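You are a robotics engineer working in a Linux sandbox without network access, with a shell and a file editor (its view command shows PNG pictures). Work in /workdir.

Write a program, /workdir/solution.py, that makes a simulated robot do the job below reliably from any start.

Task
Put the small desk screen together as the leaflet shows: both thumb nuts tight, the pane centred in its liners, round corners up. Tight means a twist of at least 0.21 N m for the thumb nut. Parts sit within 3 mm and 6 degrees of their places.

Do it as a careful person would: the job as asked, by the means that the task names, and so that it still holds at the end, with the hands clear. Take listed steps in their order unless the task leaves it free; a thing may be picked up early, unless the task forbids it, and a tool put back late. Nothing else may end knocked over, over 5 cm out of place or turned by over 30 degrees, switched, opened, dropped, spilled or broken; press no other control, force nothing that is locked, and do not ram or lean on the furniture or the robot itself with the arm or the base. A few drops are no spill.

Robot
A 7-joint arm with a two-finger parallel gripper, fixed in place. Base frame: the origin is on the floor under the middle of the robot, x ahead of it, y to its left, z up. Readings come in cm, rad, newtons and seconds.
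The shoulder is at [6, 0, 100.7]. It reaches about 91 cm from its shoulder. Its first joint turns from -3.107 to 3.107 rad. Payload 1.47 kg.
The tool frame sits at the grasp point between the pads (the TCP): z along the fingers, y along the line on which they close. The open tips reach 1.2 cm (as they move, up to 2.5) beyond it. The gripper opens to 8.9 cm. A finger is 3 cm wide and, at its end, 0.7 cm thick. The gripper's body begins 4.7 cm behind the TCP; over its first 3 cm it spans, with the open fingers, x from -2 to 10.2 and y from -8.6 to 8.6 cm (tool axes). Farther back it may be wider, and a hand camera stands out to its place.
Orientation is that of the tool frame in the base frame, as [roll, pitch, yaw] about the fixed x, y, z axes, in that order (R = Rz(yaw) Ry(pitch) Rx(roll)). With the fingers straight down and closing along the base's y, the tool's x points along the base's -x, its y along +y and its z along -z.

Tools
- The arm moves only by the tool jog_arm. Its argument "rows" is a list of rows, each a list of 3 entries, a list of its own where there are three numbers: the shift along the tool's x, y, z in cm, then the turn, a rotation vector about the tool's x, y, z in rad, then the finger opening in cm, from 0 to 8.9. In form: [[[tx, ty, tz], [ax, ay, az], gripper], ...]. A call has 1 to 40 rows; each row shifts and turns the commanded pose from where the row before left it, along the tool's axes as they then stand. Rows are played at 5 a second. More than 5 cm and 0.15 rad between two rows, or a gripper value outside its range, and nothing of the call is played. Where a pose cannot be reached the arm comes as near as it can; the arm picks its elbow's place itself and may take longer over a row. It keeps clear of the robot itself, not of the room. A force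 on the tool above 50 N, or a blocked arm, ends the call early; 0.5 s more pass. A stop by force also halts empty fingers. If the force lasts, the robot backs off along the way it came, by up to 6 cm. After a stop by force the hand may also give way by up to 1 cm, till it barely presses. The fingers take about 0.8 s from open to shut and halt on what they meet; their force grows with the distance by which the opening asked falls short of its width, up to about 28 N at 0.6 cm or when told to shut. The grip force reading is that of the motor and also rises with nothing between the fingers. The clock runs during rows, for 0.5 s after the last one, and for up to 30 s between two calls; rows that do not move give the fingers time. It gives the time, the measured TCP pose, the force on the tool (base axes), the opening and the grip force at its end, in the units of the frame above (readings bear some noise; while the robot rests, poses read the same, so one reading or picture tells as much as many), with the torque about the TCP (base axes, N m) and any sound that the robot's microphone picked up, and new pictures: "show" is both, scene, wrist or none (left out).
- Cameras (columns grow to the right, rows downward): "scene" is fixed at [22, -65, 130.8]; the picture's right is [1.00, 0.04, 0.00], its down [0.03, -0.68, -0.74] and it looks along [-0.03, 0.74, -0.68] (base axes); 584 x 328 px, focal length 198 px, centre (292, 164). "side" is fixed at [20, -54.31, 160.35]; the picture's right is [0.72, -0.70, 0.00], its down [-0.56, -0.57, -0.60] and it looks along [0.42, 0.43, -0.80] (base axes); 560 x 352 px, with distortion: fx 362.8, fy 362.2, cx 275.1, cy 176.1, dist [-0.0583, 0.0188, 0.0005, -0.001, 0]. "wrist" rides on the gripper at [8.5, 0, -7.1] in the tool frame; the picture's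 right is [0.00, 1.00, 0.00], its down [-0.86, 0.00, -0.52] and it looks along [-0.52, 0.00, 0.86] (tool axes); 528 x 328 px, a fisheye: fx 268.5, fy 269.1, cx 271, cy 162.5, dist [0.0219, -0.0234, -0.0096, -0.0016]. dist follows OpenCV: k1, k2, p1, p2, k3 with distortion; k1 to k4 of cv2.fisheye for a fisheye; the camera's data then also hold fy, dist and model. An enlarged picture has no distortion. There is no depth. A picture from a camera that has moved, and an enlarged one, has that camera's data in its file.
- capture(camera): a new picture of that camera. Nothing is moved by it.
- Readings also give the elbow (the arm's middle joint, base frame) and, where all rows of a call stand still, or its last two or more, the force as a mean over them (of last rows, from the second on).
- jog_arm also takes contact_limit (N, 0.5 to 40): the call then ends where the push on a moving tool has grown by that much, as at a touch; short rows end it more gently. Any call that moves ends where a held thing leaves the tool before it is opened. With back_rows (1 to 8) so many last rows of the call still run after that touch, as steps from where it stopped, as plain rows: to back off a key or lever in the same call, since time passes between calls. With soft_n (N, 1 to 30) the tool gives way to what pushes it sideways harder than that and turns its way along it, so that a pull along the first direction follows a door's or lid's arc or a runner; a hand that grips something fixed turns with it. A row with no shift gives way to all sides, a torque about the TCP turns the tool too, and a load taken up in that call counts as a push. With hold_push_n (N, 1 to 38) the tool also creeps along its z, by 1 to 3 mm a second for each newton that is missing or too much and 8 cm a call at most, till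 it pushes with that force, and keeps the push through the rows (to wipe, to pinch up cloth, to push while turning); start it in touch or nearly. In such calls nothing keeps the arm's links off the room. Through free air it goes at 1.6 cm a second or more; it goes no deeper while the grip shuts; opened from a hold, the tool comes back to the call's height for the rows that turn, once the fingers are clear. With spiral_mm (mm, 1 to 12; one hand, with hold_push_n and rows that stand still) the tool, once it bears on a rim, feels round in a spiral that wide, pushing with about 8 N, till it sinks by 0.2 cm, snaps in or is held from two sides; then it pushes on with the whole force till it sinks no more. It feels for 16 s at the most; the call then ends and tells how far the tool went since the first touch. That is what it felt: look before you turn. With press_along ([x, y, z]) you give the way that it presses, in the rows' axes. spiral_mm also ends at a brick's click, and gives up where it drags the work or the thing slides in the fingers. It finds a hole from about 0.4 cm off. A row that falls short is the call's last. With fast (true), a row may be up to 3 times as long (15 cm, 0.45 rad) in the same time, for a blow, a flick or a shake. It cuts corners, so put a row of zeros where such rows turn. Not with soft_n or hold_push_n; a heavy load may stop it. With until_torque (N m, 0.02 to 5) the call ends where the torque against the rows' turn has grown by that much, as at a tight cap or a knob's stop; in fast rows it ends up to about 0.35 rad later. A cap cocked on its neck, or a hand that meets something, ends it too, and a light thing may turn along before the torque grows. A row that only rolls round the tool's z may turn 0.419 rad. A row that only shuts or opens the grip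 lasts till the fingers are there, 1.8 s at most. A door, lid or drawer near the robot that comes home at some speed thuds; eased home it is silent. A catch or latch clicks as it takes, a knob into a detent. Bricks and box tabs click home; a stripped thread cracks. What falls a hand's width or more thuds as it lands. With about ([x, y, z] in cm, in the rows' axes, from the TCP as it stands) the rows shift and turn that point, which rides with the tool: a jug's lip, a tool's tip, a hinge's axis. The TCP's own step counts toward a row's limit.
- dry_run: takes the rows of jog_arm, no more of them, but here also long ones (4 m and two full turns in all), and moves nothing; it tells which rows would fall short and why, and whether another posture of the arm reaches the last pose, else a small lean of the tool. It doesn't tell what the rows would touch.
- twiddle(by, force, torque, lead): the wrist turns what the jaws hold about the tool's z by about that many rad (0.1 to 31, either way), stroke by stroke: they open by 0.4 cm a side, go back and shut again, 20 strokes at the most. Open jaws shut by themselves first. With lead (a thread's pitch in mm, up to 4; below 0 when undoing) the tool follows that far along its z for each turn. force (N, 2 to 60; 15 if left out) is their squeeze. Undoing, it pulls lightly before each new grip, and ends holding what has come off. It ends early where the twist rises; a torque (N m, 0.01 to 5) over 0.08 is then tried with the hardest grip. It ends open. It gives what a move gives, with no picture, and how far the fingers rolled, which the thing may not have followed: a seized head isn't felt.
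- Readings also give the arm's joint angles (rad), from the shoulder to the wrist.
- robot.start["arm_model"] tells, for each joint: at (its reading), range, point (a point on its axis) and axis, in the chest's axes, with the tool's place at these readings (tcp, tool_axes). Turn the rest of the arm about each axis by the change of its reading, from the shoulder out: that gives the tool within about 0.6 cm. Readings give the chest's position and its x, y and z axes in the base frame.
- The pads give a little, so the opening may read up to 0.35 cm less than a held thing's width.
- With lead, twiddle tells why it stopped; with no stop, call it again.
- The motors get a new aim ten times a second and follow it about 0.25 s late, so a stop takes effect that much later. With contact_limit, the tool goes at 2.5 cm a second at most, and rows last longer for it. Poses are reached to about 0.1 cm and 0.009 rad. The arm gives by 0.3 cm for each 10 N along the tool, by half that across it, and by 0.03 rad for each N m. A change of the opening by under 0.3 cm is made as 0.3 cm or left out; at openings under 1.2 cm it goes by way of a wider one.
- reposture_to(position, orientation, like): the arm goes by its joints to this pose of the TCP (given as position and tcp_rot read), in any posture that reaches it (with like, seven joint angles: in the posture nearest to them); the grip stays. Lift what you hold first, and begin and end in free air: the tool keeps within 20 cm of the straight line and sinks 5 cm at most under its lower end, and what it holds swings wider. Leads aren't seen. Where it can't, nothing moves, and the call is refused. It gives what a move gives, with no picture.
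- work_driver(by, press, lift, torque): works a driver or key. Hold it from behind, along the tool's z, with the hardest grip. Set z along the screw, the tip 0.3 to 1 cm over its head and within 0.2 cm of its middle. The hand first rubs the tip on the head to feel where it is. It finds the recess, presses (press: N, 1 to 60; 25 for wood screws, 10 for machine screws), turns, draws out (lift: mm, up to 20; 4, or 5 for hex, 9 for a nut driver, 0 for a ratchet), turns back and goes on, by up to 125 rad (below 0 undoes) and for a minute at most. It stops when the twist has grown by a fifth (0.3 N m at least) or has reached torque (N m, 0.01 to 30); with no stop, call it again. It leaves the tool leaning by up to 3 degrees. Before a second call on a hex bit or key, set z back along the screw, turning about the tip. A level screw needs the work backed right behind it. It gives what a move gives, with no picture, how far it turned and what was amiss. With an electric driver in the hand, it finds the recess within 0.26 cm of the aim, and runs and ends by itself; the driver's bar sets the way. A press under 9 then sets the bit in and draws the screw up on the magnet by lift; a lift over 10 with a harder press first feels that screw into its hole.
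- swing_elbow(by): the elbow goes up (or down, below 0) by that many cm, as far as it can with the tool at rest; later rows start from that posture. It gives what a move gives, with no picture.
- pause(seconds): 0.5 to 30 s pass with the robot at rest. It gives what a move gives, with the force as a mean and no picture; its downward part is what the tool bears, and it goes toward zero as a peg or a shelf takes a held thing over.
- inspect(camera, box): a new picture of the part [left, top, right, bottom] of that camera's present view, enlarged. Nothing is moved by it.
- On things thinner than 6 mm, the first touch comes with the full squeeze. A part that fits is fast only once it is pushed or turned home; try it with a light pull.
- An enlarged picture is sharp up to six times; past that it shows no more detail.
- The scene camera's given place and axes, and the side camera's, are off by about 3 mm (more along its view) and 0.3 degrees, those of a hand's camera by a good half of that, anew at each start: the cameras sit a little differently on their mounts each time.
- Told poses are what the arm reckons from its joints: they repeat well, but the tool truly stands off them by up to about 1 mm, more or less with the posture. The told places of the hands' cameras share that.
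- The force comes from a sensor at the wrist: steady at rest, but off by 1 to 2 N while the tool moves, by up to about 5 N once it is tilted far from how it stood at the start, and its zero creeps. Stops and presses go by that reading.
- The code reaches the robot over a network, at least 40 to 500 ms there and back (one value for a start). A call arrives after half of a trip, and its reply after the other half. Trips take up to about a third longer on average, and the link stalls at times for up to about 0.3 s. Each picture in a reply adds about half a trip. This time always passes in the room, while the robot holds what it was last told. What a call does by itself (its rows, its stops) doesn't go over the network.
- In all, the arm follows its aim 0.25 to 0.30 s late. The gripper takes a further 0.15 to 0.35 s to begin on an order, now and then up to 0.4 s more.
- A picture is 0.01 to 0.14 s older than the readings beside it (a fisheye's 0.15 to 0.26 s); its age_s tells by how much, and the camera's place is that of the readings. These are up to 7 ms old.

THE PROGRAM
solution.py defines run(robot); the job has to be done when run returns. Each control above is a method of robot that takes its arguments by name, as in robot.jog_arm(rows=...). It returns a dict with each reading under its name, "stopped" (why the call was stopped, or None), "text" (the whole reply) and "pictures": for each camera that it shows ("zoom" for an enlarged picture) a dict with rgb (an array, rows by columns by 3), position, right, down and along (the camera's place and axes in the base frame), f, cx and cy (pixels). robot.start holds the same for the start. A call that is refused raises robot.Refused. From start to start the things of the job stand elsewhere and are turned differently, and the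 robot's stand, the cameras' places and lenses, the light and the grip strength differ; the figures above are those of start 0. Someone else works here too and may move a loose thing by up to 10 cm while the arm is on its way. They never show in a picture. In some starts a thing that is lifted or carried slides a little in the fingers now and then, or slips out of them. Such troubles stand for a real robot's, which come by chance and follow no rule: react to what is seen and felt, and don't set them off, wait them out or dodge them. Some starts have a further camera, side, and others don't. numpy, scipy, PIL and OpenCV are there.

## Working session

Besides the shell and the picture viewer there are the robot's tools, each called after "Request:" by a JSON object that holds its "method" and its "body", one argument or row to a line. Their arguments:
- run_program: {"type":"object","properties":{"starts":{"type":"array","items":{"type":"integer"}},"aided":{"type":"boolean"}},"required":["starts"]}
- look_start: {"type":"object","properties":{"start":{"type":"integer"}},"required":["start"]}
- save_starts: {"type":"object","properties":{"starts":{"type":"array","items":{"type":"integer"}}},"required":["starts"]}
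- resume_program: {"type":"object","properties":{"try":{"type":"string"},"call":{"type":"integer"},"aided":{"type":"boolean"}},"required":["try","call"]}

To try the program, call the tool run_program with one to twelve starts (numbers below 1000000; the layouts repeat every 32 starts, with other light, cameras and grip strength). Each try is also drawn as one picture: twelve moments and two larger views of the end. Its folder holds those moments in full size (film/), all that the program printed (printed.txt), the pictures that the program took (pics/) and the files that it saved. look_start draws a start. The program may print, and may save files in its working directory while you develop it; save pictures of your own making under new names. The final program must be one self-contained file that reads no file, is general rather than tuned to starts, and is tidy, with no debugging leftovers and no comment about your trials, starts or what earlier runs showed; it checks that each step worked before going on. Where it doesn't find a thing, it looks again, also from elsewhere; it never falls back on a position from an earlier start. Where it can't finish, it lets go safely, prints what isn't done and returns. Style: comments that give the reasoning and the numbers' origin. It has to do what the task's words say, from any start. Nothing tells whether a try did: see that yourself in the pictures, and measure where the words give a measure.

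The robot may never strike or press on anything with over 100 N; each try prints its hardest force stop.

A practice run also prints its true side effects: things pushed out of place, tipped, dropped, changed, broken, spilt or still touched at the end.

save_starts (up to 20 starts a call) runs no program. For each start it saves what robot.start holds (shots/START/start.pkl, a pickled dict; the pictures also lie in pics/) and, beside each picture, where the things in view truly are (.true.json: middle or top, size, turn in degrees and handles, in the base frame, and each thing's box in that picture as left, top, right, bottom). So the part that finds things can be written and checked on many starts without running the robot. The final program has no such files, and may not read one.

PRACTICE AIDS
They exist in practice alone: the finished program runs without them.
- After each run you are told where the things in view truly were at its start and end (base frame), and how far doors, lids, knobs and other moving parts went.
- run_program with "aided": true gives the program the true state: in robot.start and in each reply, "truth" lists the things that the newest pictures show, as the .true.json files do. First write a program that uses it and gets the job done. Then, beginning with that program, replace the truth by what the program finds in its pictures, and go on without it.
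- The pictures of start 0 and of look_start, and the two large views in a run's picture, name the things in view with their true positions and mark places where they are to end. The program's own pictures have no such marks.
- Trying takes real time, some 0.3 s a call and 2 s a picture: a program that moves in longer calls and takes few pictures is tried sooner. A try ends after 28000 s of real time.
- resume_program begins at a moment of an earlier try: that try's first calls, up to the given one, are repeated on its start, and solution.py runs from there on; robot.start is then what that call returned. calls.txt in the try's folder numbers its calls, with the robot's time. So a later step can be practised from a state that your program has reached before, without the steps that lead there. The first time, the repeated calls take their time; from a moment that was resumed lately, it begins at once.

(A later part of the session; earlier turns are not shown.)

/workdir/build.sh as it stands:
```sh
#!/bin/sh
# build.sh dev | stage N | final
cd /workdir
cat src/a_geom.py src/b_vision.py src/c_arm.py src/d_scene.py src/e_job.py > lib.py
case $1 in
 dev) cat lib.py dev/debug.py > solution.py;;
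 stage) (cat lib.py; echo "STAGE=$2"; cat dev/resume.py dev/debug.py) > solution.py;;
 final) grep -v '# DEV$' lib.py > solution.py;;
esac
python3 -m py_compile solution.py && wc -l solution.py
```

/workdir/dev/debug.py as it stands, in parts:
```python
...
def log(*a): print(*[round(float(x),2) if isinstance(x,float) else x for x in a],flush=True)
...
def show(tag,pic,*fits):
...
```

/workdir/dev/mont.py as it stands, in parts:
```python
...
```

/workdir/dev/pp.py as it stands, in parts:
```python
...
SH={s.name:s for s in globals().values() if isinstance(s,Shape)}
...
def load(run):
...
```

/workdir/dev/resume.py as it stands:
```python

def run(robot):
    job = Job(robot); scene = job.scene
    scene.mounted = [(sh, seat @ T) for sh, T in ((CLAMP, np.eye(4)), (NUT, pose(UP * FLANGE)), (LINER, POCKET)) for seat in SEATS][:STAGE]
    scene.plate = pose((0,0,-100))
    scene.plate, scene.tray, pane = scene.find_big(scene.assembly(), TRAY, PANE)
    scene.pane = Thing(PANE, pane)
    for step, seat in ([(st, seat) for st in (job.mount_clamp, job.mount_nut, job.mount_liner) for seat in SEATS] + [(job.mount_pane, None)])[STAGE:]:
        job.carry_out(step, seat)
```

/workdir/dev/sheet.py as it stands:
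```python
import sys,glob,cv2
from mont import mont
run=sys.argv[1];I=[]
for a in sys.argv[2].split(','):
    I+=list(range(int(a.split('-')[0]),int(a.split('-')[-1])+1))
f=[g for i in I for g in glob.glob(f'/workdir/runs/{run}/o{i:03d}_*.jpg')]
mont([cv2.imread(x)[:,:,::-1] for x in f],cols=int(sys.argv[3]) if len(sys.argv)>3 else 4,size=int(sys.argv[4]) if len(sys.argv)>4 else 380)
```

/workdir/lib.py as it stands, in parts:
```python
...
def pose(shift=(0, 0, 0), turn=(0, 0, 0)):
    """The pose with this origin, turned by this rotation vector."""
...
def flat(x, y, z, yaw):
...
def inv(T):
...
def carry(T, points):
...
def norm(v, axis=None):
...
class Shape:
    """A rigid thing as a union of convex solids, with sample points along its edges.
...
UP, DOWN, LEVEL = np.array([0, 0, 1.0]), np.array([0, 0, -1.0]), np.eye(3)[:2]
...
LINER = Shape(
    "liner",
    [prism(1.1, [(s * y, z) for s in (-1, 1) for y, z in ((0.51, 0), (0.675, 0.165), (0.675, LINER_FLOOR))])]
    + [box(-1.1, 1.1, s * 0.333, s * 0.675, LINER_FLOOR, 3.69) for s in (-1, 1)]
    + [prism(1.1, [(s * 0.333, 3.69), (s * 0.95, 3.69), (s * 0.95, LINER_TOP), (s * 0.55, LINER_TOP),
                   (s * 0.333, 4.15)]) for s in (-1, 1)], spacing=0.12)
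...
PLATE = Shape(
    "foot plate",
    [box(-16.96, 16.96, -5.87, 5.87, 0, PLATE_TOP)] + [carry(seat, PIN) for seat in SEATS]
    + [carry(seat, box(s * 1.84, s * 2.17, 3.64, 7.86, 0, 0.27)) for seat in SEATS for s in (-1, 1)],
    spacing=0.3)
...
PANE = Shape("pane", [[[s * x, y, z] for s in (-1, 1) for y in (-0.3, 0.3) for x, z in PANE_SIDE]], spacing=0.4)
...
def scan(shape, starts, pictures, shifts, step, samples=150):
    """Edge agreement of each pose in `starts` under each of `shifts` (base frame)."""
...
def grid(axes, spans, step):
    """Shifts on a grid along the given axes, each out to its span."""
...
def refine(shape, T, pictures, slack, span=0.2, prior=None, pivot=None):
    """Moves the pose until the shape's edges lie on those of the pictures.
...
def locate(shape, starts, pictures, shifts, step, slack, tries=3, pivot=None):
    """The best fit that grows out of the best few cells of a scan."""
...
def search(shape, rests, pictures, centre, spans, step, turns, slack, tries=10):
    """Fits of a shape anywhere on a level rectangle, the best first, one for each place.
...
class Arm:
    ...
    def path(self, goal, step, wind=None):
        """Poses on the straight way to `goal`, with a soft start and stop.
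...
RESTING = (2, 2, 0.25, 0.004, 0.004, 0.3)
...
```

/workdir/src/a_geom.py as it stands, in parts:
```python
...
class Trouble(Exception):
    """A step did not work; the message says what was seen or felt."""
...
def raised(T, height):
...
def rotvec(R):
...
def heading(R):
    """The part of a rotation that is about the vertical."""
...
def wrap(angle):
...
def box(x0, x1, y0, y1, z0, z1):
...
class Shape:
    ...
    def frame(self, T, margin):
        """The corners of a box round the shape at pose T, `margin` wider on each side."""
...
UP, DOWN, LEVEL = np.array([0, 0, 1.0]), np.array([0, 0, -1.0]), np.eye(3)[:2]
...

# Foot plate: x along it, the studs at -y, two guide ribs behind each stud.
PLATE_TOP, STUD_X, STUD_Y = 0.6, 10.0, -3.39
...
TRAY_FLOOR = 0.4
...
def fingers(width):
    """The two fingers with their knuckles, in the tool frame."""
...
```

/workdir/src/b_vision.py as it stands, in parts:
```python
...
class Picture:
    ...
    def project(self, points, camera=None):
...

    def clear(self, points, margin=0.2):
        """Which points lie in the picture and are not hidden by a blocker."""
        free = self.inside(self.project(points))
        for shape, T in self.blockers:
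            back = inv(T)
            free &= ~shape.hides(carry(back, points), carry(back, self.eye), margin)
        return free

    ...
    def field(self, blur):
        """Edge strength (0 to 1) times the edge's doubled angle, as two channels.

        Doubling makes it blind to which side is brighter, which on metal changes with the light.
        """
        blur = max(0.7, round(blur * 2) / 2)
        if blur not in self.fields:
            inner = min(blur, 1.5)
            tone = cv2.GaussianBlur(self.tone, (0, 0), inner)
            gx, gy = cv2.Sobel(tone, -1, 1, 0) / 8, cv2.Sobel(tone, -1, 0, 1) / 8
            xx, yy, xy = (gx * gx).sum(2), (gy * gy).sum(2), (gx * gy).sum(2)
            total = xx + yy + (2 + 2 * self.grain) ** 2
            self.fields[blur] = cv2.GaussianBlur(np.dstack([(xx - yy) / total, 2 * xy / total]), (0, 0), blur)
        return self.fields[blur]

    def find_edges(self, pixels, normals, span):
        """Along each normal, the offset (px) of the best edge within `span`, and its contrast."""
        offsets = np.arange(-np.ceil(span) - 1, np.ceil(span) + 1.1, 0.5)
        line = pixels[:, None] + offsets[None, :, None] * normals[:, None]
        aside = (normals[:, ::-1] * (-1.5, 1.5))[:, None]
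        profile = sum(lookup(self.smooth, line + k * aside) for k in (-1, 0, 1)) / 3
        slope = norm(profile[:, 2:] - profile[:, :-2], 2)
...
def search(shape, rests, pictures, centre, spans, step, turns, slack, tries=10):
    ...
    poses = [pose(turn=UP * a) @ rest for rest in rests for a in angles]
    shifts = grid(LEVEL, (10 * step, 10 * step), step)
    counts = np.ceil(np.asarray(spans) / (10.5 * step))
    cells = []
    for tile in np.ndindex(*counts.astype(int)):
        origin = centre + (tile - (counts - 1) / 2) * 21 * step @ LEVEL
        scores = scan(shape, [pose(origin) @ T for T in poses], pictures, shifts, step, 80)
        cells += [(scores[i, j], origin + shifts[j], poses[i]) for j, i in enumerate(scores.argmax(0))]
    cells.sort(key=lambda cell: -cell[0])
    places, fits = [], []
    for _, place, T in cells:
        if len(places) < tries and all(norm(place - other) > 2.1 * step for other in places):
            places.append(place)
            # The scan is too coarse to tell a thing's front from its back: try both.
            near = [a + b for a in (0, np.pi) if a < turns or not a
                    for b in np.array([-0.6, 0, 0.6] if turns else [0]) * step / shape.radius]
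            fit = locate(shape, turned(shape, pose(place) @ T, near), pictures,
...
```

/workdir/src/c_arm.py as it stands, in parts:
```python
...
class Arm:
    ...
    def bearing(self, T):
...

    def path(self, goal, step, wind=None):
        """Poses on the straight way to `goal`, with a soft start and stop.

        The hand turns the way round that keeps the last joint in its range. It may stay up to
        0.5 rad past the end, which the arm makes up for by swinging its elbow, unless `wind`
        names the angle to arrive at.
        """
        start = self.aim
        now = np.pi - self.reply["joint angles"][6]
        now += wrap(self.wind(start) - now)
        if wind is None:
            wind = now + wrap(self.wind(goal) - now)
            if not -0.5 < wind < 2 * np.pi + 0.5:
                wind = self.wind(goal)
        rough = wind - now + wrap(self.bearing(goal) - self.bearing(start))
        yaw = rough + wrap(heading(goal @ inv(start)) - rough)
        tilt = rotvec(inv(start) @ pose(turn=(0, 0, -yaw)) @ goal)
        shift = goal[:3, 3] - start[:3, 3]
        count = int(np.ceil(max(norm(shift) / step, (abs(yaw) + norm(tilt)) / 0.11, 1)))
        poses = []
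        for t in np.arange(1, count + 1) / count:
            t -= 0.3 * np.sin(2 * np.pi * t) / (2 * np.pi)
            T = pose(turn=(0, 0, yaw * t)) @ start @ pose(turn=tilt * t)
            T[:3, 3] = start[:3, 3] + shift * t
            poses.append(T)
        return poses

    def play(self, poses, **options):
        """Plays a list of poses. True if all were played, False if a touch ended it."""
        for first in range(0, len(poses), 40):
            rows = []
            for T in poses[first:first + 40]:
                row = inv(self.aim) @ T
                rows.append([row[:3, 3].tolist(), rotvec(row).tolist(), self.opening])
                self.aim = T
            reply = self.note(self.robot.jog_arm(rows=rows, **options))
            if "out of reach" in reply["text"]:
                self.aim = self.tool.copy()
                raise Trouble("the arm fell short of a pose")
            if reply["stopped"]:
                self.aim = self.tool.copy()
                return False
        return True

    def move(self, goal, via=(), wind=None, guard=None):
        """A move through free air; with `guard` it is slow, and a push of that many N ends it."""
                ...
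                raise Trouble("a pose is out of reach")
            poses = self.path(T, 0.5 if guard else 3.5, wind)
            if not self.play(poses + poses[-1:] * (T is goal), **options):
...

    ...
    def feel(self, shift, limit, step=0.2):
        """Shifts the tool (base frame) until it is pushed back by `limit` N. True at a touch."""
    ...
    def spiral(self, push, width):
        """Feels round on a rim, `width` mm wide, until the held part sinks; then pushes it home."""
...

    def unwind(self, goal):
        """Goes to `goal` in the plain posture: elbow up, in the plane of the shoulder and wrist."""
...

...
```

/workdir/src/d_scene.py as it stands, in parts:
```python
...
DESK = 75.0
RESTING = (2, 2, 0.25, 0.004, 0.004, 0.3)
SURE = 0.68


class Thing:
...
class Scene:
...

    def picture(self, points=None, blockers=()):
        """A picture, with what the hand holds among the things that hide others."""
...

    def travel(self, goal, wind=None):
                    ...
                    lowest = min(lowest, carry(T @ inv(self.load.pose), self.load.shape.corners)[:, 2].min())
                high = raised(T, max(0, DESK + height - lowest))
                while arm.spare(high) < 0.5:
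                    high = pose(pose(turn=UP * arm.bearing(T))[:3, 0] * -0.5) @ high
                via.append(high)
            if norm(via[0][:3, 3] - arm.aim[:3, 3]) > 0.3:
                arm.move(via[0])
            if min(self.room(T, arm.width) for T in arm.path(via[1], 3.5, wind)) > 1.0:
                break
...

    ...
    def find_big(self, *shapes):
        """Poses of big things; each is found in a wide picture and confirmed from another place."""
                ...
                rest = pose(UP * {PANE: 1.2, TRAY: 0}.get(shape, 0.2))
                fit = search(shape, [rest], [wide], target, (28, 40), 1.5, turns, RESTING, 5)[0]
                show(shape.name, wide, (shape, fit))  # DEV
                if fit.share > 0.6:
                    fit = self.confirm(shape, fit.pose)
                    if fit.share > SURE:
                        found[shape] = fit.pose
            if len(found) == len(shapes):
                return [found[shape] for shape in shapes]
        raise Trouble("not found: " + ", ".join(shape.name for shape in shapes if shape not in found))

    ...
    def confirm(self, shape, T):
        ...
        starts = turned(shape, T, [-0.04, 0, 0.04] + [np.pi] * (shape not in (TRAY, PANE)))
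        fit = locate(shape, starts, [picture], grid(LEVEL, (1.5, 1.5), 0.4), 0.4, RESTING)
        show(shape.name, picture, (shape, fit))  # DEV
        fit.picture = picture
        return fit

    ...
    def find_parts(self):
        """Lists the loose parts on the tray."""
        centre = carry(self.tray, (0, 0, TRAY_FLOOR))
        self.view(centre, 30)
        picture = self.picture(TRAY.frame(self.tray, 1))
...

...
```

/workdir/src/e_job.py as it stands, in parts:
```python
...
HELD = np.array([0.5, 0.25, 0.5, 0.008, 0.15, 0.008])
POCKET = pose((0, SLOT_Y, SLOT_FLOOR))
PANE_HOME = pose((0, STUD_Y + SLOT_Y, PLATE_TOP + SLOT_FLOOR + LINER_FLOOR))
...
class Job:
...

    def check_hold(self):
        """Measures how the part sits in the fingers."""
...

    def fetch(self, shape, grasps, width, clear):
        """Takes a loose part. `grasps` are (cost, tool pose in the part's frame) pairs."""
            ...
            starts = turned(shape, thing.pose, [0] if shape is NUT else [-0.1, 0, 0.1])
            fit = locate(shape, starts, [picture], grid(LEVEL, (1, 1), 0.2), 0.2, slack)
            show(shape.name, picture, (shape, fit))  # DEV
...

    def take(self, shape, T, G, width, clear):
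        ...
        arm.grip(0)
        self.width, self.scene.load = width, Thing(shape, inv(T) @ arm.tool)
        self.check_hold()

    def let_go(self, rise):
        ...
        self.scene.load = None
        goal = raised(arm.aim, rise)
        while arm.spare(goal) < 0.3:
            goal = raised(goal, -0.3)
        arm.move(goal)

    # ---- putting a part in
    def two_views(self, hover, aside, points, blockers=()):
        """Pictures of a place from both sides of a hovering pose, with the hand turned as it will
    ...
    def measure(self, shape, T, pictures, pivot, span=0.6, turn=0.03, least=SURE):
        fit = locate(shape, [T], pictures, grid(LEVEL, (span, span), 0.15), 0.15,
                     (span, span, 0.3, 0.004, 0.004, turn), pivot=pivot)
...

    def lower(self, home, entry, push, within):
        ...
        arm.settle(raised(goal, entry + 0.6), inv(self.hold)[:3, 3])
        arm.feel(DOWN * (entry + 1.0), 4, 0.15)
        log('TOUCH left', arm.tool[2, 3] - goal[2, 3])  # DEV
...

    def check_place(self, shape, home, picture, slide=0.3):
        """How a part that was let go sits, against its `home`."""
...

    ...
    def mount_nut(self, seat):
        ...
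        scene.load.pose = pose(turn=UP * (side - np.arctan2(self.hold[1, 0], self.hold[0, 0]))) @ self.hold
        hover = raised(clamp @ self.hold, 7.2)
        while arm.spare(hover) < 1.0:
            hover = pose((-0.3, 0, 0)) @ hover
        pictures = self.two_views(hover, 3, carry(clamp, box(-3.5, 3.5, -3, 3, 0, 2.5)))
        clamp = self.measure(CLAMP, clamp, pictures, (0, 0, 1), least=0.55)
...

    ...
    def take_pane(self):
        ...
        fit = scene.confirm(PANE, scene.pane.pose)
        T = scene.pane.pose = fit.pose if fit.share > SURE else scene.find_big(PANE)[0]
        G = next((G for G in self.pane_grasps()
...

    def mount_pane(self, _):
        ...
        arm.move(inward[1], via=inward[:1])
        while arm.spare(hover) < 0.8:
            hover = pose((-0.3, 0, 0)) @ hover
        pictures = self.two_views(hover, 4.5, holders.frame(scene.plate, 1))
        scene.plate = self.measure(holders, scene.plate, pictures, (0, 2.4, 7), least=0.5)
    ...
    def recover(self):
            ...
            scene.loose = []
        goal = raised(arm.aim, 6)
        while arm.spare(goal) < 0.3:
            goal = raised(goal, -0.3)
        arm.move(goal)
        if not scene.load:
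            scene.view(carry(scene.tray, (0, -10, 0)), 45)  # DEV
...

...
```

View /workdir/v.png

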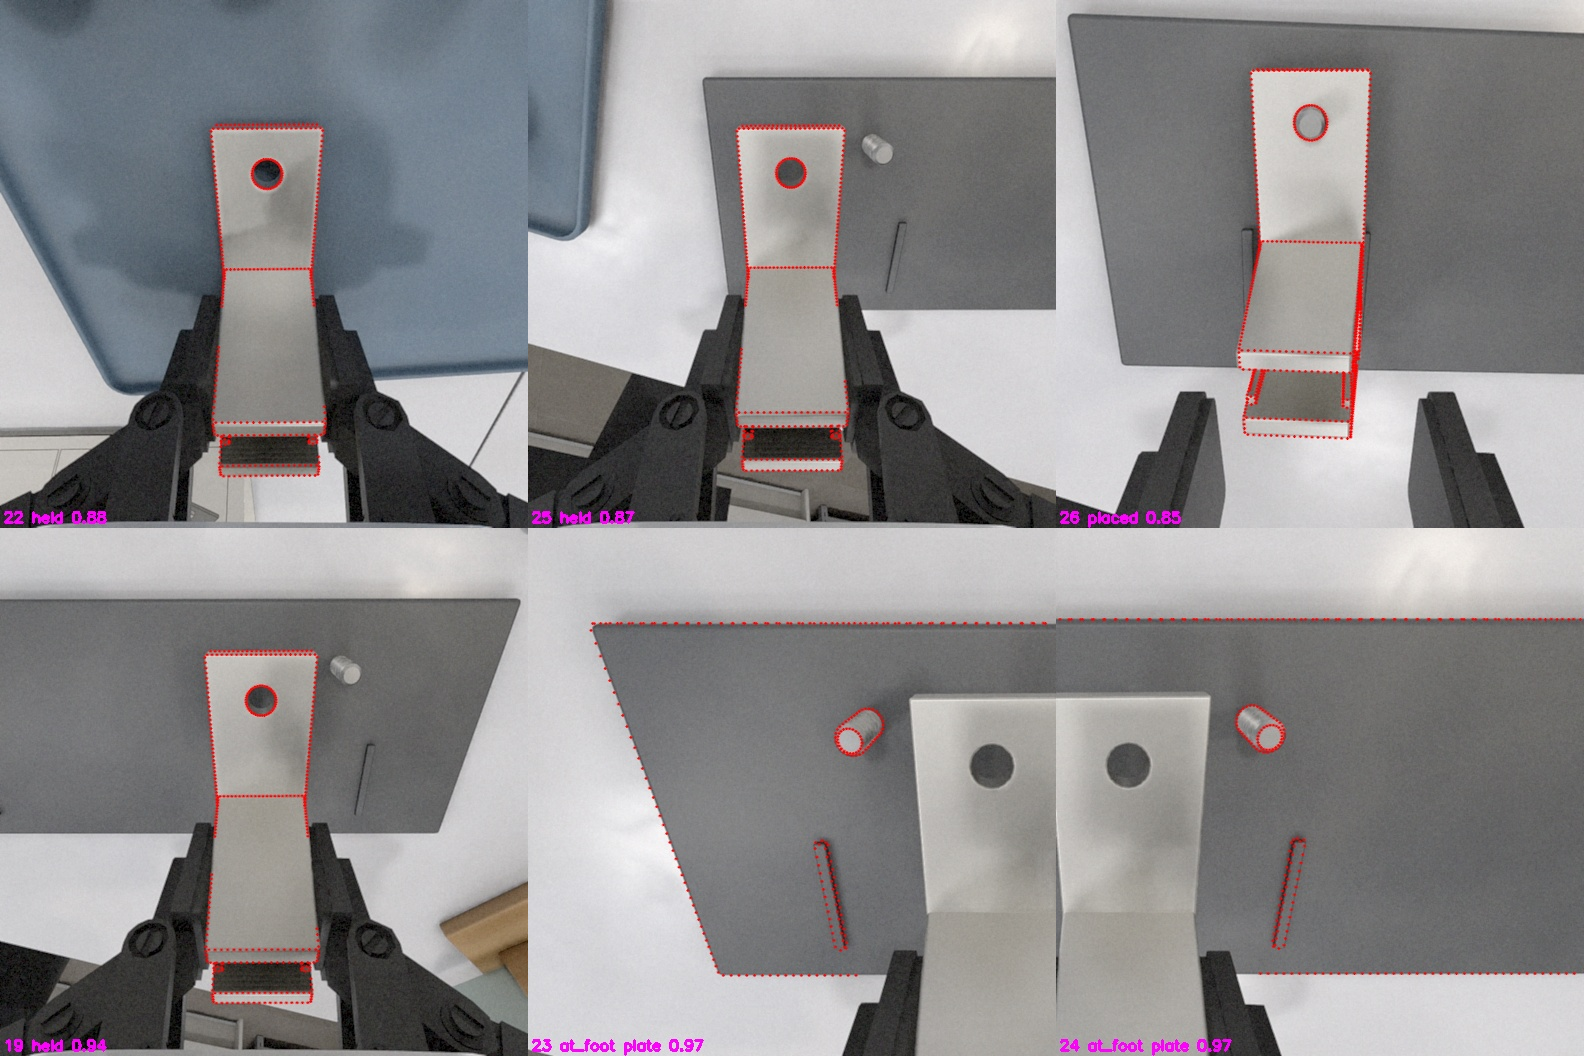

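```bash
cd /workdir && python3 dev/sheet.py 016_start3 4,5,6,7,9,10 3 528; cp v.png v2.png;  python3 dev/sheet.py 016_start5 4,6,7,8,9,12 3 528; python3 -c "
import cv2,numpy as np
a=cv2.imread('v2.png');b=cv2.imread('v.png');cv2.imwrite('v.png',np.vstack([a[:330],a[528:858],b[:330],b[528:]]))"
```

```text
(no output)
```

View /workdir/v.png

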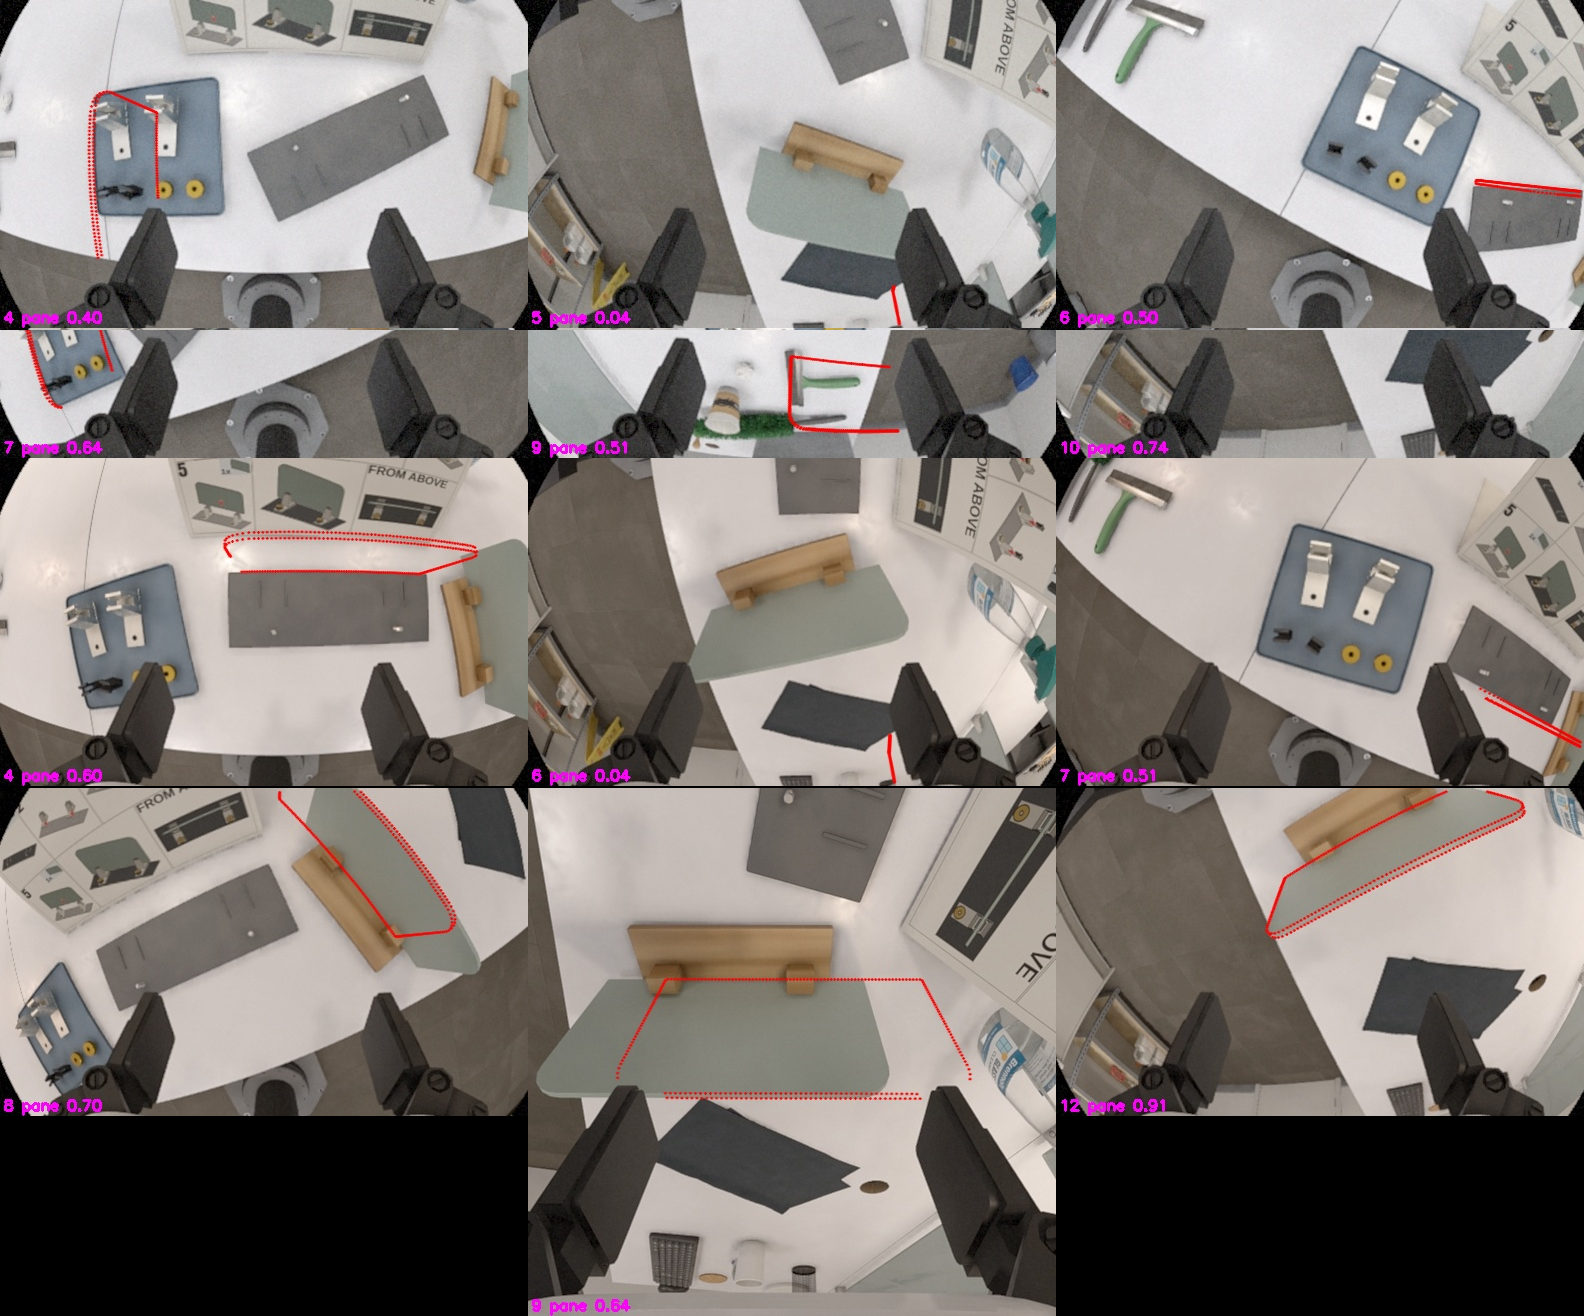

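```bash
cd /workdir && cat dev/pp.py && python3 - <<'E'
import sys;sys.path.insert(0,'dev')
from pp import *
import time
P=load('016_start5')
p=P[6]
T=flat(60.2,-39.6,76.1,np.radians(16))
print(scan(PANE,[T],[p],np.zeros((1,3)),1.5,80), refine(PANE,T,[p],RESTING,1).share)
target=np.r_[6+70*np.cos(-.65),70*np.sin(-.65),75]
t=time.time()
for f in search(PANE,[pose(UP*1.2)],[p],target,(28,40),1.5,np.pi,RESTING,5): print(f.pose[:3,3],f.share,f.count)
print(time.time()-t)
step=1.5;spans=(28,40)
angles = np.linspace(0, np.pi, int(np.pi * PANE.radius / (1.3 * step)) + 1, endpoint=False)
poses=[pose(turn=UP*a)@pose(UP*1.2) for a in angles]
shifts = grid(LEVEL, (10 * step, 10 * step), step)
counts = np.ceil(np.asarray(spans) / (10.5 * step))
for tile in np.ndindex(*counts.astype(int)):
    origin = target + (tile - (counts - 1) / 2) * 21 * step @ LEVEL
    s = scan(PANE, [pose(origin) @ T for T in poses], [p], shifts, step, 80)
    i,j=np.unravel_index(s.argmax(),s.shape);print(origin,s.max(),origin+shifts[j],np.degrees(angles[i]))
E
```

```text
import pickle,sys
sys.path.insert(0,'/workdir')
from lib import *
SH={s.name:s for s in globals().values() if isinstance(s,Shape)}
np.set_printoptions(precision=2,suppress=True,linewidth=200)
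def ps(T): return f"{T[:3,3].round(2).tolist()} yaw {np.degrees(heading(T)):.1f} lean {np.degrees(lean(T)):.1f}"
def load(run):
    out=[]
    for p in pickle.load(open(f'/workdir/runs/{run}/pics.pkl','rb')):
        P=Picture(p['data'],[(SH[n] if n in SH else fingers(round(p['width'],1)),T) for n,T in p['blockers']]);P.tool=p['tool'];P.rec=p;P.tag=p['tag'];out.append(P)
    return out
[[0.35]] 0.7720588235294118
[ 88.44 -90.35  76.2 ] 0.03881439661256175 78
[ 87.98 -78.36  76.2 ] 0.0 6
0.5871686935424805
[ 45.98 -73.86  75.  ] 0.3336031426798631 [ 30.98 -82.86  75.  ] 64.28571428571429
[ 45.98 -42.36  75.  ] 0.24610096076533808 [ 60.98 -39.36  75.  ] 12.857142857142858
[ 45.98 -10.86  75.  ] 0.09611031647908812 [ 48.98 -16.86  75.  ] 96.42857142857143
[ 77.48 -73.86  75.  ] 0.38636540092153027 [ 89.48 -88.86  75.  ] 109.28571428571429
[ 77.48 -42.36  75.  ] 0.25519649782914355 [ 83.48 -49.86  75.  ] 122.14285714285714
[ 77.48 -10.86  75.  ] 0.12856228128592193 [ 74.48 -12.36  75.  ] 90.0
```

```bash
cd /workdir && cat > /tmp/t1.py <<'E'
import sys;sys.path.insert(0,'dev')
from pp import *
SH['assembly']=SH['holders']=PLATE
def liner(w):
    return Shape("liner",[s*(w/1.1,1,1) for s in LINER.solids],spacing=.12)
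Ls={w:liner(w) for w in (1.1,1.07,1.04)}
for run in ('016_start1','016_start4','016_start5','016_start6'):
    P=load(run);pre=None
    for k,p in enumerate(P):
        f=p.rec['fits']
        if not f or f[0][0]!='liner' or p.tag not in('held','liner','placed') or p.rec['data']['f']<700: continue
        T=f[0][1];out=f"{run[4:]} {k} {p.tag:6s}"
        for w,L in Ls.items():
            sight=(carry(T,L.middle)-p.eye);sight/=norm(sight)
            fit=locate(L,[T],[p],grid([sight],[.6],.1),.1,(.3,.3,.5,.03,.008,.008),tries=4)
            if p.tag=='held': v=(inv(p.tool)@fit.pose)[:3,3]
            else: v=fit.pose[:3,3]
            out+=f" | {v.round(2)} {fit.share:.2f}"
        print(out)
E
python3 /tmp/t1.py
```

```text
start1 46 liner  | [57.92 23.17 75.52] 1.00 | [58.08 23.12 75.9 ] 0.87 | [58.25 23.06 76.29] 0.77
start1 47 held   | [-0.13  0.    6.09] 0.92 | [-0.13 -0.07  6.09] 0.88 | [-0.12 -0.05  6.08] 0.99
start1 53 held   | [-0.29 -0.08  6.23] 0.72 | [-0.29 -0.05  6.23] 0.84 | [-0.25 -0.03  6.15] 0.79
start1 54 placed | [ 64.96 -25.93  78.96] 0.99 | [ 64.62 -25.84  79.24] 0.86 | [ 64.26 -25.75  79.55] 0.90
start1 55 liner  | [57.79 28.1  75.54] 0.99 | [57.96 28.15 75.91] 0.83 | [58.14 28.19 76.3 ] 0.75
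start1 56 held   | [-0.09 -0.18  6.08] 0.87 | [-0.09 -0.15  6.08] 0.87 | [-0.08 -0.13  6.07] 0.99
start1 59 held   | [-0.25 -0.16  6.24] 0.75 | [-0.24 -0.13  6.24] 0.87 | [-0.24 -0.1   6.23] 0.76
start1 60 placed | [69.55 -6.45 78.87] 1.00 | [69.23 -6.37 79.13] 0.94 | [68.86 -6.28 79.44] 0.84
start4 44 liner  | [60.26 28.51 75.34] 0.99 | [60.42 28.46 75.71] 0.84 | [60.59 28.4  76.09] 0.77
start4 45 held   | [-0.   -0.04  6.11] 0.85 | [-0.01 -0.01  6.12] 0.88 | [0.01 0.01 6.1 ] 0.98
start5 45 liner  | [50.8  32.   75.33] 0.99 | [50.96 32.07 75.71] 0.87 | [51.12 32.15 76.1 ] 0.76
start5 46 held   | [0.3  0.06 6.14] 0.75 | [0.29 0.09 6.15] 0.82 | [0.29 0.11 6.15] 0.86
start5 49 held   | [0.11 0.09 6.33] 0.66 | [0.12 0.12 6.31] 0.84 | [0.13 0.1  6.3 ] 0.70
start5 50 placed | [66.57 -0.51 78.47] 0.97 | [66.22 -0.52 78.76] 0.88 | [65.85 -0.51 79.06] 0.95
start5 51 liner  | [51.98 27.13 75.32] 1.00 | [52.15 27.11 75.71] 0.86 | [52.32 27.09 76.11] 0.78
start5 52 held   | [0.36 0.06 6.16] 0.85 | [ 0.35 -0.02  6.17] 0.83 | [0.38 0.01 6.13] 0.96
start5 55 held   | [ 0.2  -0.03  6.33] 0.63 | [0.21 0.01 6.31] 0.87 | [ 0.26 -0.02  6.22] 0.74
start5 56 placed | [ 67.08 -20.42  78.45] 0.99 | [ 66.73 -20.45  78.74] 0.86 | [ 66.37 -20.47  79.03] 0.94
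start6 45 liner  | [49.16 17.28 75.36] 1.00 | [49.32 17.22 75.76] 0.85 | [49.49 17.17 76.15] 0.77
start6 46 held   | [-0.1  -0.05  6.18] 0.88 | [-0.1  -0.02  6.18] 0.88 | [-0.09  0.    6.17] 1.00
start6 49 held   | [-0.25 -0.03  6.33] 0.71 | [-0.24  0.    6.32] 0.83 | [-0.21 -0.03  6.25] 0.75
start6 50 placed | [59.95 -7.58 78.6 ] 1.00 | [59.58 -7.62 78.91] 0.99 | [59.28 -7.66 79.16] 0.92
start6 51 liner  | [48.91 22.33 75.34] 0.99 | [49.08 22.38 75.71] 0.87 | [49.25 22.43 76.11] 0.76
start6 52 held   | [-0.11 -0.1   6.08] 0.86 | [-0.11 -0.07  6.08] 0.86 | [-0.09 -0.05  6.06] 0.97
start6 55 held   | [-0.27 -0.07  6.23] 0.74 | [-0.26 -0.04  6.22] 0.85 | [-0.27 -0.01  6.23] 0.74
start6 56 placed | [ 61.49 -27.52  78.61] 1.00 | [ 61.12 -27.55  78.92] 0.88 | [ 60.79 -27.58  79.22] 0.96
```

```bash
cd /workdir && python3 - <<'E'
s=open('src/b_vision.py').read()
s=s.replace('''            total = xx + yy + (2 + 2 * self.grain) ** 2
            self.fields[blur] = cv2.GaussianBlur(np.dstack([(xx - yy) / total, 2 * xy / total]), (0, 0), blur)
''','''            total = xx + yy + (2 + 2 * self.grain) ** 2
            field = np.dstack([(xx - yy) / total, 2 * xy / total])
            # The fingers' own edges are the strongest in the picture, and belong to no part.
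            for shape, T in self.blockers:
                for solid in shape.solids if shape.name == "fingers" else ():
                    hull = cv2.convexHull(self.project(carry(T, solid)).clip(-1e4, 1e4).astype(np.int32))
                    cv2.fillConvexPoly(field, hull, 0)
                    cv2.polylines(field, [hull], True, 0, 5)
            self.fields[blur] = cv2.GaussianBlur(field, (0, 0), blur)
''')
a=s.index("    shifts = grid(LEVEL, (10 * step")
b=s.index("    cells.sort(")
s=s[:a]+'''    half = int(min(10, 7 / step))
    shifts = grid(LEVEL, ((half + 0.1) * step,) * 2, step)
    counts = np.ceil(np.asarray(spans) / ((half + 0.5) * step))
    cells = []
    for tile in np.ndindex(*counts.astype(int)):
        origin = centre + (tile - (counts - 1) / 2) * (2 * half + 1) * step @ LEVEL
        scores = scan(shape, [pose(origin) @ T for T in poses], pictures, shifts, step, 80)
        cells += [(scores[i, j], origin + shifts[j], poses[i]) for j, i in enumerate(scores.argmax(0))]
'''+s[b:]
open('src/b_vision.py','w').write(s)
E
./build.sh dev; cat > /tmp/t2.py <<'E'
import sys;sys.path.insert(0,'dev')
from pp import *
import time,re
SH['assembly']=SH['holders']=PLATE
for run in ['016_start%d'%k for k in (1,3,4,5,6,7)]+['015_start2']:
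    P=load(run)
    true=[p for p in P if p.tag=='pane' and p.rec['fits'][0][2]>.85][-1].rec['fits'][0][1]
    out=run
    for k,p in enumerate(P):
        if p.tag=='pane' and p.data.get('model')=='fisheye':
            a=p.pose[:3,2];target=p.eye+a*(75-p.eye[2])/a[2]
            t=time.time()
            f=search(PANE,[pose(UP*1.2)],[p],target,(28,34),1.5,np.pi,RESTING,6)[0]
            out+=f" | {k} {f.share:.2f} d={norm(f.pose[:2,3]-true[:2,3]):.1f} {time.time()-t:.1f}s"
    print(out)
E
python3 /tmp/t2.py
```

```text
1217 solution.py
016_start1 | 4 0.45 d=24.8 1.2s | 5 0.79 d=0.1 1.3s | 6 0.79 d=62.9 1.3s | 7 0.74 d=0.1 1.3s | 8 0.63 d=118.4 1.3s | 9 0.77 d=0.1 1.3s
016_start3 | 4 0.36 d=45.2 1.3s | 5 0.76 d=0.1 1.3s | 6 0.49 d=38.5 1.2s | 7 0.73 d=0.4 1.2s | 9 0.67 d=118.0 1.3s | 10 0.57 d=21.4 1.3s
016_start4 | 4 0.44 d=40.7 1.3s | 5 0.85 d=0.1 1.3s | 6 0.32 d=66.1 1.2s | 7 0.63 d=0.6 1.2s | 9 0.61 d=112.6 1.3s | 11 0.91 d=0.2 1.3s
016_start5 | 4 0.60 d=34.4 1.2s | 6 0.77 d=0.1 1.3s | 7 0.54 d=33.3 1.2s | 8 0.97 d=0.4 1.2s | 10 0.72 d=112.5 1.3s | 12 0.91 d=0.2 1.3s
016_start6 | 4 0.71 d=36.0 1.2s | 6 0.83 d=0.1 1.3s | 7 0.55 d=77.4 1.2s | 8 0.80 d=0.6 1.2s
016_start7 | 4 0.36 d=14.9 1.2s | 5 0.89 d=0.1 1.3s | 6 0.57 d=39.2 1.2s | 7 0.93 d=0.7 1.2s
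015_start2 | 4 0.75 d=34.1 1.2s | 6 0.75 d=0.1 1.3s | 7 0.52 d=29.0 1.3s | 8 0.80 d=0.3 1.2s | 9 0.67 d=107.3 1.3s | 10 0.87 d=0.1 1.3s
```

```bash
cd /workdir && python3 - <<'E'
import re
s=open('src/c_arm.py').read()
a=s.index("    def path(self, goal, step, wind=None):")
b=s.index("    def play(self")
s=s[:a]+'''    def within_reach(self, T, spare):
        """T drawn in toward the robot, on its level, until that much reach is left over."""
        inward = pose(-0.1 * np.array([np.cos(self.bearing(T)), np.sin(self.bearing(T)), 0]))
        for _ in range(400):
            if self.spare(T) >= spare:
                break
            T = inward @ T
        return T

    def path(self, goal, step, wind=None):
        """Poses on the way to `goal`, straight as far as the reach allows, with a soft start and stop.

        The hand turns the way round that keeps the last joint in its range, or that arrives at
        `wind`. A small turn may overrun the range; the arm makes up for that with its elbow.
        """
        start = self.aim
        now = np.pi - self.reply["joint angles"][6]
        now += wrap(self.wind(start) - now)
        if wind is None:
            turn = wrap(self.wind(goal) - now)
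            wind = now + turn if abs(turn) < 0.3 and abs(now + turn - np.pi) < np.pi + 0.3 else self.wind(goal)
        rough = wind - now + wrap(self.bearing(goal) - self.bearing(start))
        yaw = rough + wrap(heading(goal @ inv(start)) - rough)
        tilt = rotvec(inv(start) @ pose(turn=(0, 0, -yaw)) @ goal)
        shift = goal[:3, 3] - start[:3, 3]
        # 0.11 rad a row, sped up by 0.3 in mid-way, stays under the limit of 0.15 rad.
        count = int(np.ceil(max(norm(shift) / step, (abs(yaw) + norm(tilt)) / 0.11, 1)))
        spare = min(1.0, self.spare(start), self.spare(goal)) - 0.05
        poses = []
        for t in np.arange(1, count + 1) / count:
            t -= 0.3 * np.sin(2 * np.pi * t) / (2 * np.pi)
            T = pose(turn=(0, 0, yaw * t)) @ start @ pose(turn=tilt * t)
            T[:3, 3] = start[:3, 3] + shift * t
            poses.append(self.within_reach(T, spare))
        return poses

'''+s[b:]
s=s.replace("0.5 if guard else 3.5","0.5 if guard else 3.0")
a=s.index("    def unwind(self")
b=s.index("    def picture(self")
s=s[:a]+'''    def rise(self, height, guard=None):
        """Goes straight up by `height`, or as far as the reach allows."""
        while height > 0.2 and self.spare(raised(self.aim, height)) < 0.3:
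            height -= 0.2
        if height > 0.2:
            self.move(raised(self.aim, height), guard=guard)

'''+s[b:]
open('src/c_arm.py','w').write(s)

s=open('src/d_scene.py').read()
s=s.replace('''                high = raised(T, max(0, DESK + height - lowest))
                while arm.spare(high) < 0.5:
                    high = pose(pose(turn=UP * arm.bearing(T))[:3, 0] * -0.5) @ high
                via.append(high)
''','''                via.append(arm.within_reach(raised(T, max(0, DESK + height - lowest)), 0.4))
''')
s=s.replace("arm.path(via[1], 3.5, wind)","arm.path(via[1], 3.0, wind)")
s=s.replace("(28, 40), 1.5, turns, RESTING, 5)","(28, 34), 1.5, turns, RESTING, 6)")
s=s.replace('''                if fit.share > 0.6:
                    fit = self.confirm(shape, fit.pose)
                    if fit.share > SURE:
''','''                if fit.share > SURE:
                    fit = self.confirm(shape, fit.pose)
                    if fit.share > VERY_SURE:
''')
s=s.replace("SURE = 0.68\n","SURE, VERY_SURE = 0.68, 0.78\n")
s=s.replace('''        fit = locate(shape, starts, [picture], grid(LEVEL, (1.5, 1.5), 0.4), 0.4, RESTING)
        show(shape.name, picture, (shape, fit))  # DEV
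        fit.picture = picture
''','''        fit = locate(shape, starts, [picture], grid(picture.sight_axes(T), (1.7, 1.7, 0.9), 0.4), 0.4, RESTING)
        show(shape.name, picture, (shape, fit))  # DEV
''')
s=s.replace("        centre = carry(self.tray, (0, 0, TRAY_FLOOR))\n","        centre = np.r_[self.tray[:2, 3], self.plate[2, 3] + 0.2]\n")
open('src/d_scene.py','w').write(s)

s=open('src/b_vision.py').read()
s=s.replace('''    def clear(self, points''','''    def sight_axes(self, T):
        """Two level axes and the sight line to a pose: along that, its picture only grows or shrinks."""
        return [*LEVEL, (T[:3, 3] - self.eye) / norm(T[:3, 3] - self.eye)]

    def clear(self, points''')
open('src/b_vision.py','w').write(s)

s=open('src/a_geom.py').read()
s=s.replace("# Foot plate: x along it","# The fingers squash it by 4 % of its length.\nPINCHED_LINER = Shape(\"liner\", [solid * (0.96, 1, 1) for solid in LINER.solids], spacing=0.12)\n\n# Foot plate: x along it")
open('src/a_geom.py','w').write(s)

s=open('src/e_job.py').read()
a=s.index("    def check_hold(self):")
b=s.index("    def fetch(self")
s=s[:a]+'''    def check_hold(self, fresh=False):
        """Measures how the part sits in the fingers."""
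        arm, load = self.arm, self.scene.load
        shape, T = load.shape, arm.tool @ inv(load.pose)
        if abs(arm.width - self.width) > 0.4:
            raise Trouble("the %s is not between the fingers" % shape.name)
        if shape is PANE:
            picture, loose, pitches = arm.picture(carry(arm.tool, box(-4, 9, -4, 4, -1, 3))), HELD_PANE, [0]
        else:
            picture, loose, pitches = arm.picture(shape.frame(T, 1.2)), HELD, np.arange(-3, 4) * 0.1
        axes = abs(load.pose[:3, :3])
        slack = np.r_[axes @ loose[:3], axes @ loose[3:]]
        starts = [arm.tool @ pose((0, 0, 1.5), (0, a, 0)) @ pose((0, 0, -1.5)) @ inv(load.pose) for a in pitches]
        fit = locate(PINCHED_LINER if shape is LINER else shape, starts, [picture],
                     grid(T[:3, :3].T, 1.8 * slack[:3], 0.15), 0.15, slack, pivot=carry(load.pose, (0, 0, 1.5)))
        show('held', picture, (shape, fit))  # DEV
        if fit.share < 0.6:
            raise Trouble("the %s is not seen in the fingers" % shape.name)
        change = inv(load.pose) @ inv(fit.pose) @ picture.tool
        log('   in hand change', change[:3, 3], np.degrees(rotvec(change)))  # DEV
        if fresh or shape is not LINER or norm(change[:3, 3]) > 0.3 or norm(rotvec(change)) > 0.04:
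            load.pose = load.pose @ change

'''+s[b:]
s=s.replace("POCKET = pose(","HELD_PANE = np.array([0.01, 0.25, 0.01, 0.004, 0.001, 0.008])\nPOCKET = pose(",1)
s=s.replace("grid(LEVEL, (1, 1), 0.2), 0.2, slack)","grid(picture.sight_axes(thing.pose), (1, 1, 0.7), 0.2), 0.2, slack)")
s=s.replace('''        self.width, self.scene.load = width, Thing(shape, inv(T) @ arm.tool)
        self.check_hold()
''','''        self.width, self.scene.load = width, Thing(shape, inv(T) @ arm.tool)
        self.check_hold(fresh=True)
''')
s=s.replace('''        goal = raised(arm.aim, rise)
        while arm.spare(goal) < 0.3:
            goal = raised(goal, -0.3)
        arm.move(goal)
''','''        arm.rise(rise)
''')
s=s.replace('''        goal = raised(arm.aim, 6)
        while arm.spare(goal) < 0.3:
            goal = raised(goal, -0.3)
        arm.move(goal)
''','''        arm.rise(6)
''')
s=s.replace("grid(LEVEL, (span, span), 0.15), 0.15,","grid(np.eye(3), (span, span, min(span, 0.31)), 0.15), 0.15,")
a=s.index("        arm.feel(DOWN * (entry + 1.0), 4, 0.15)")
b=s.index("    def check_place(")
s=s[:a]+'''        free, left = arm.force, entry + 0.6
        for attempt in range(5):
            side = (arm.force - free) * (1, 1, 0)
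            if norm(side) > 1:
                arm.play([pose(side * 0.1 / norm(side)) @ raised(arm.aim, 0.1)])
            arm.feel(DOWN * (left + 0.5), 4 if left > entry - 0.5 else 6, 0.15)
            before, left = left, arm.tool[2, 3] - goal[2, 3]
            log('TOUCH left', left, arm.force - free)  # DEV
            if left < within:
                return
            if before - left < 0.15:
                arm.spiral(push, 3)
                left = arm.tool[2, 3] - goal[2, 3]
                log('SPIRAL left', arm.tool[:3, 3] - goal[:3, 3], np.degrees(rotvec(arm.tool @ inv(goal))))  # DEV
                arm.move(pose(carry(arm.tool @ inv(self.hold), (0, 0, 0.4)) - home[:3, 3]) @ goal)
                left += 0.4
        raise Trouble("the %s does not go in" % self.scene.load.shape.name)

'''+s[b:]
s=s.replace('''        hover = raised(clamp @ self.hold, 7.2)
        while arm.spare(hover) < 1.0:
            hover = pose((-0.3, 0, 0)) @ hover
''','''        hover = arm.within_reach(raised(clamp @ self.hold, 7.2), 1.0)
''')
s=s.replace('''        while arm.spare(hover) < 0.8:
            hover = pose((-0.3, 0, 0)) @ hover
        pictures = self.two_views(hover, 4.5''','''        pictures = self.two_views(arm.within_reach(hover, 0.8), 4.5''')
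s=s.replace("fit.pose if fit.share > SURE else scene.find_big(PANE)[0]","fit.pose if fit.share > VERY_SURE else scene.find_big(PANE)[0]")
open('src/e_job.py','w').write(s)
E
./build.sh dev
```

```text
1231 solution.py
```

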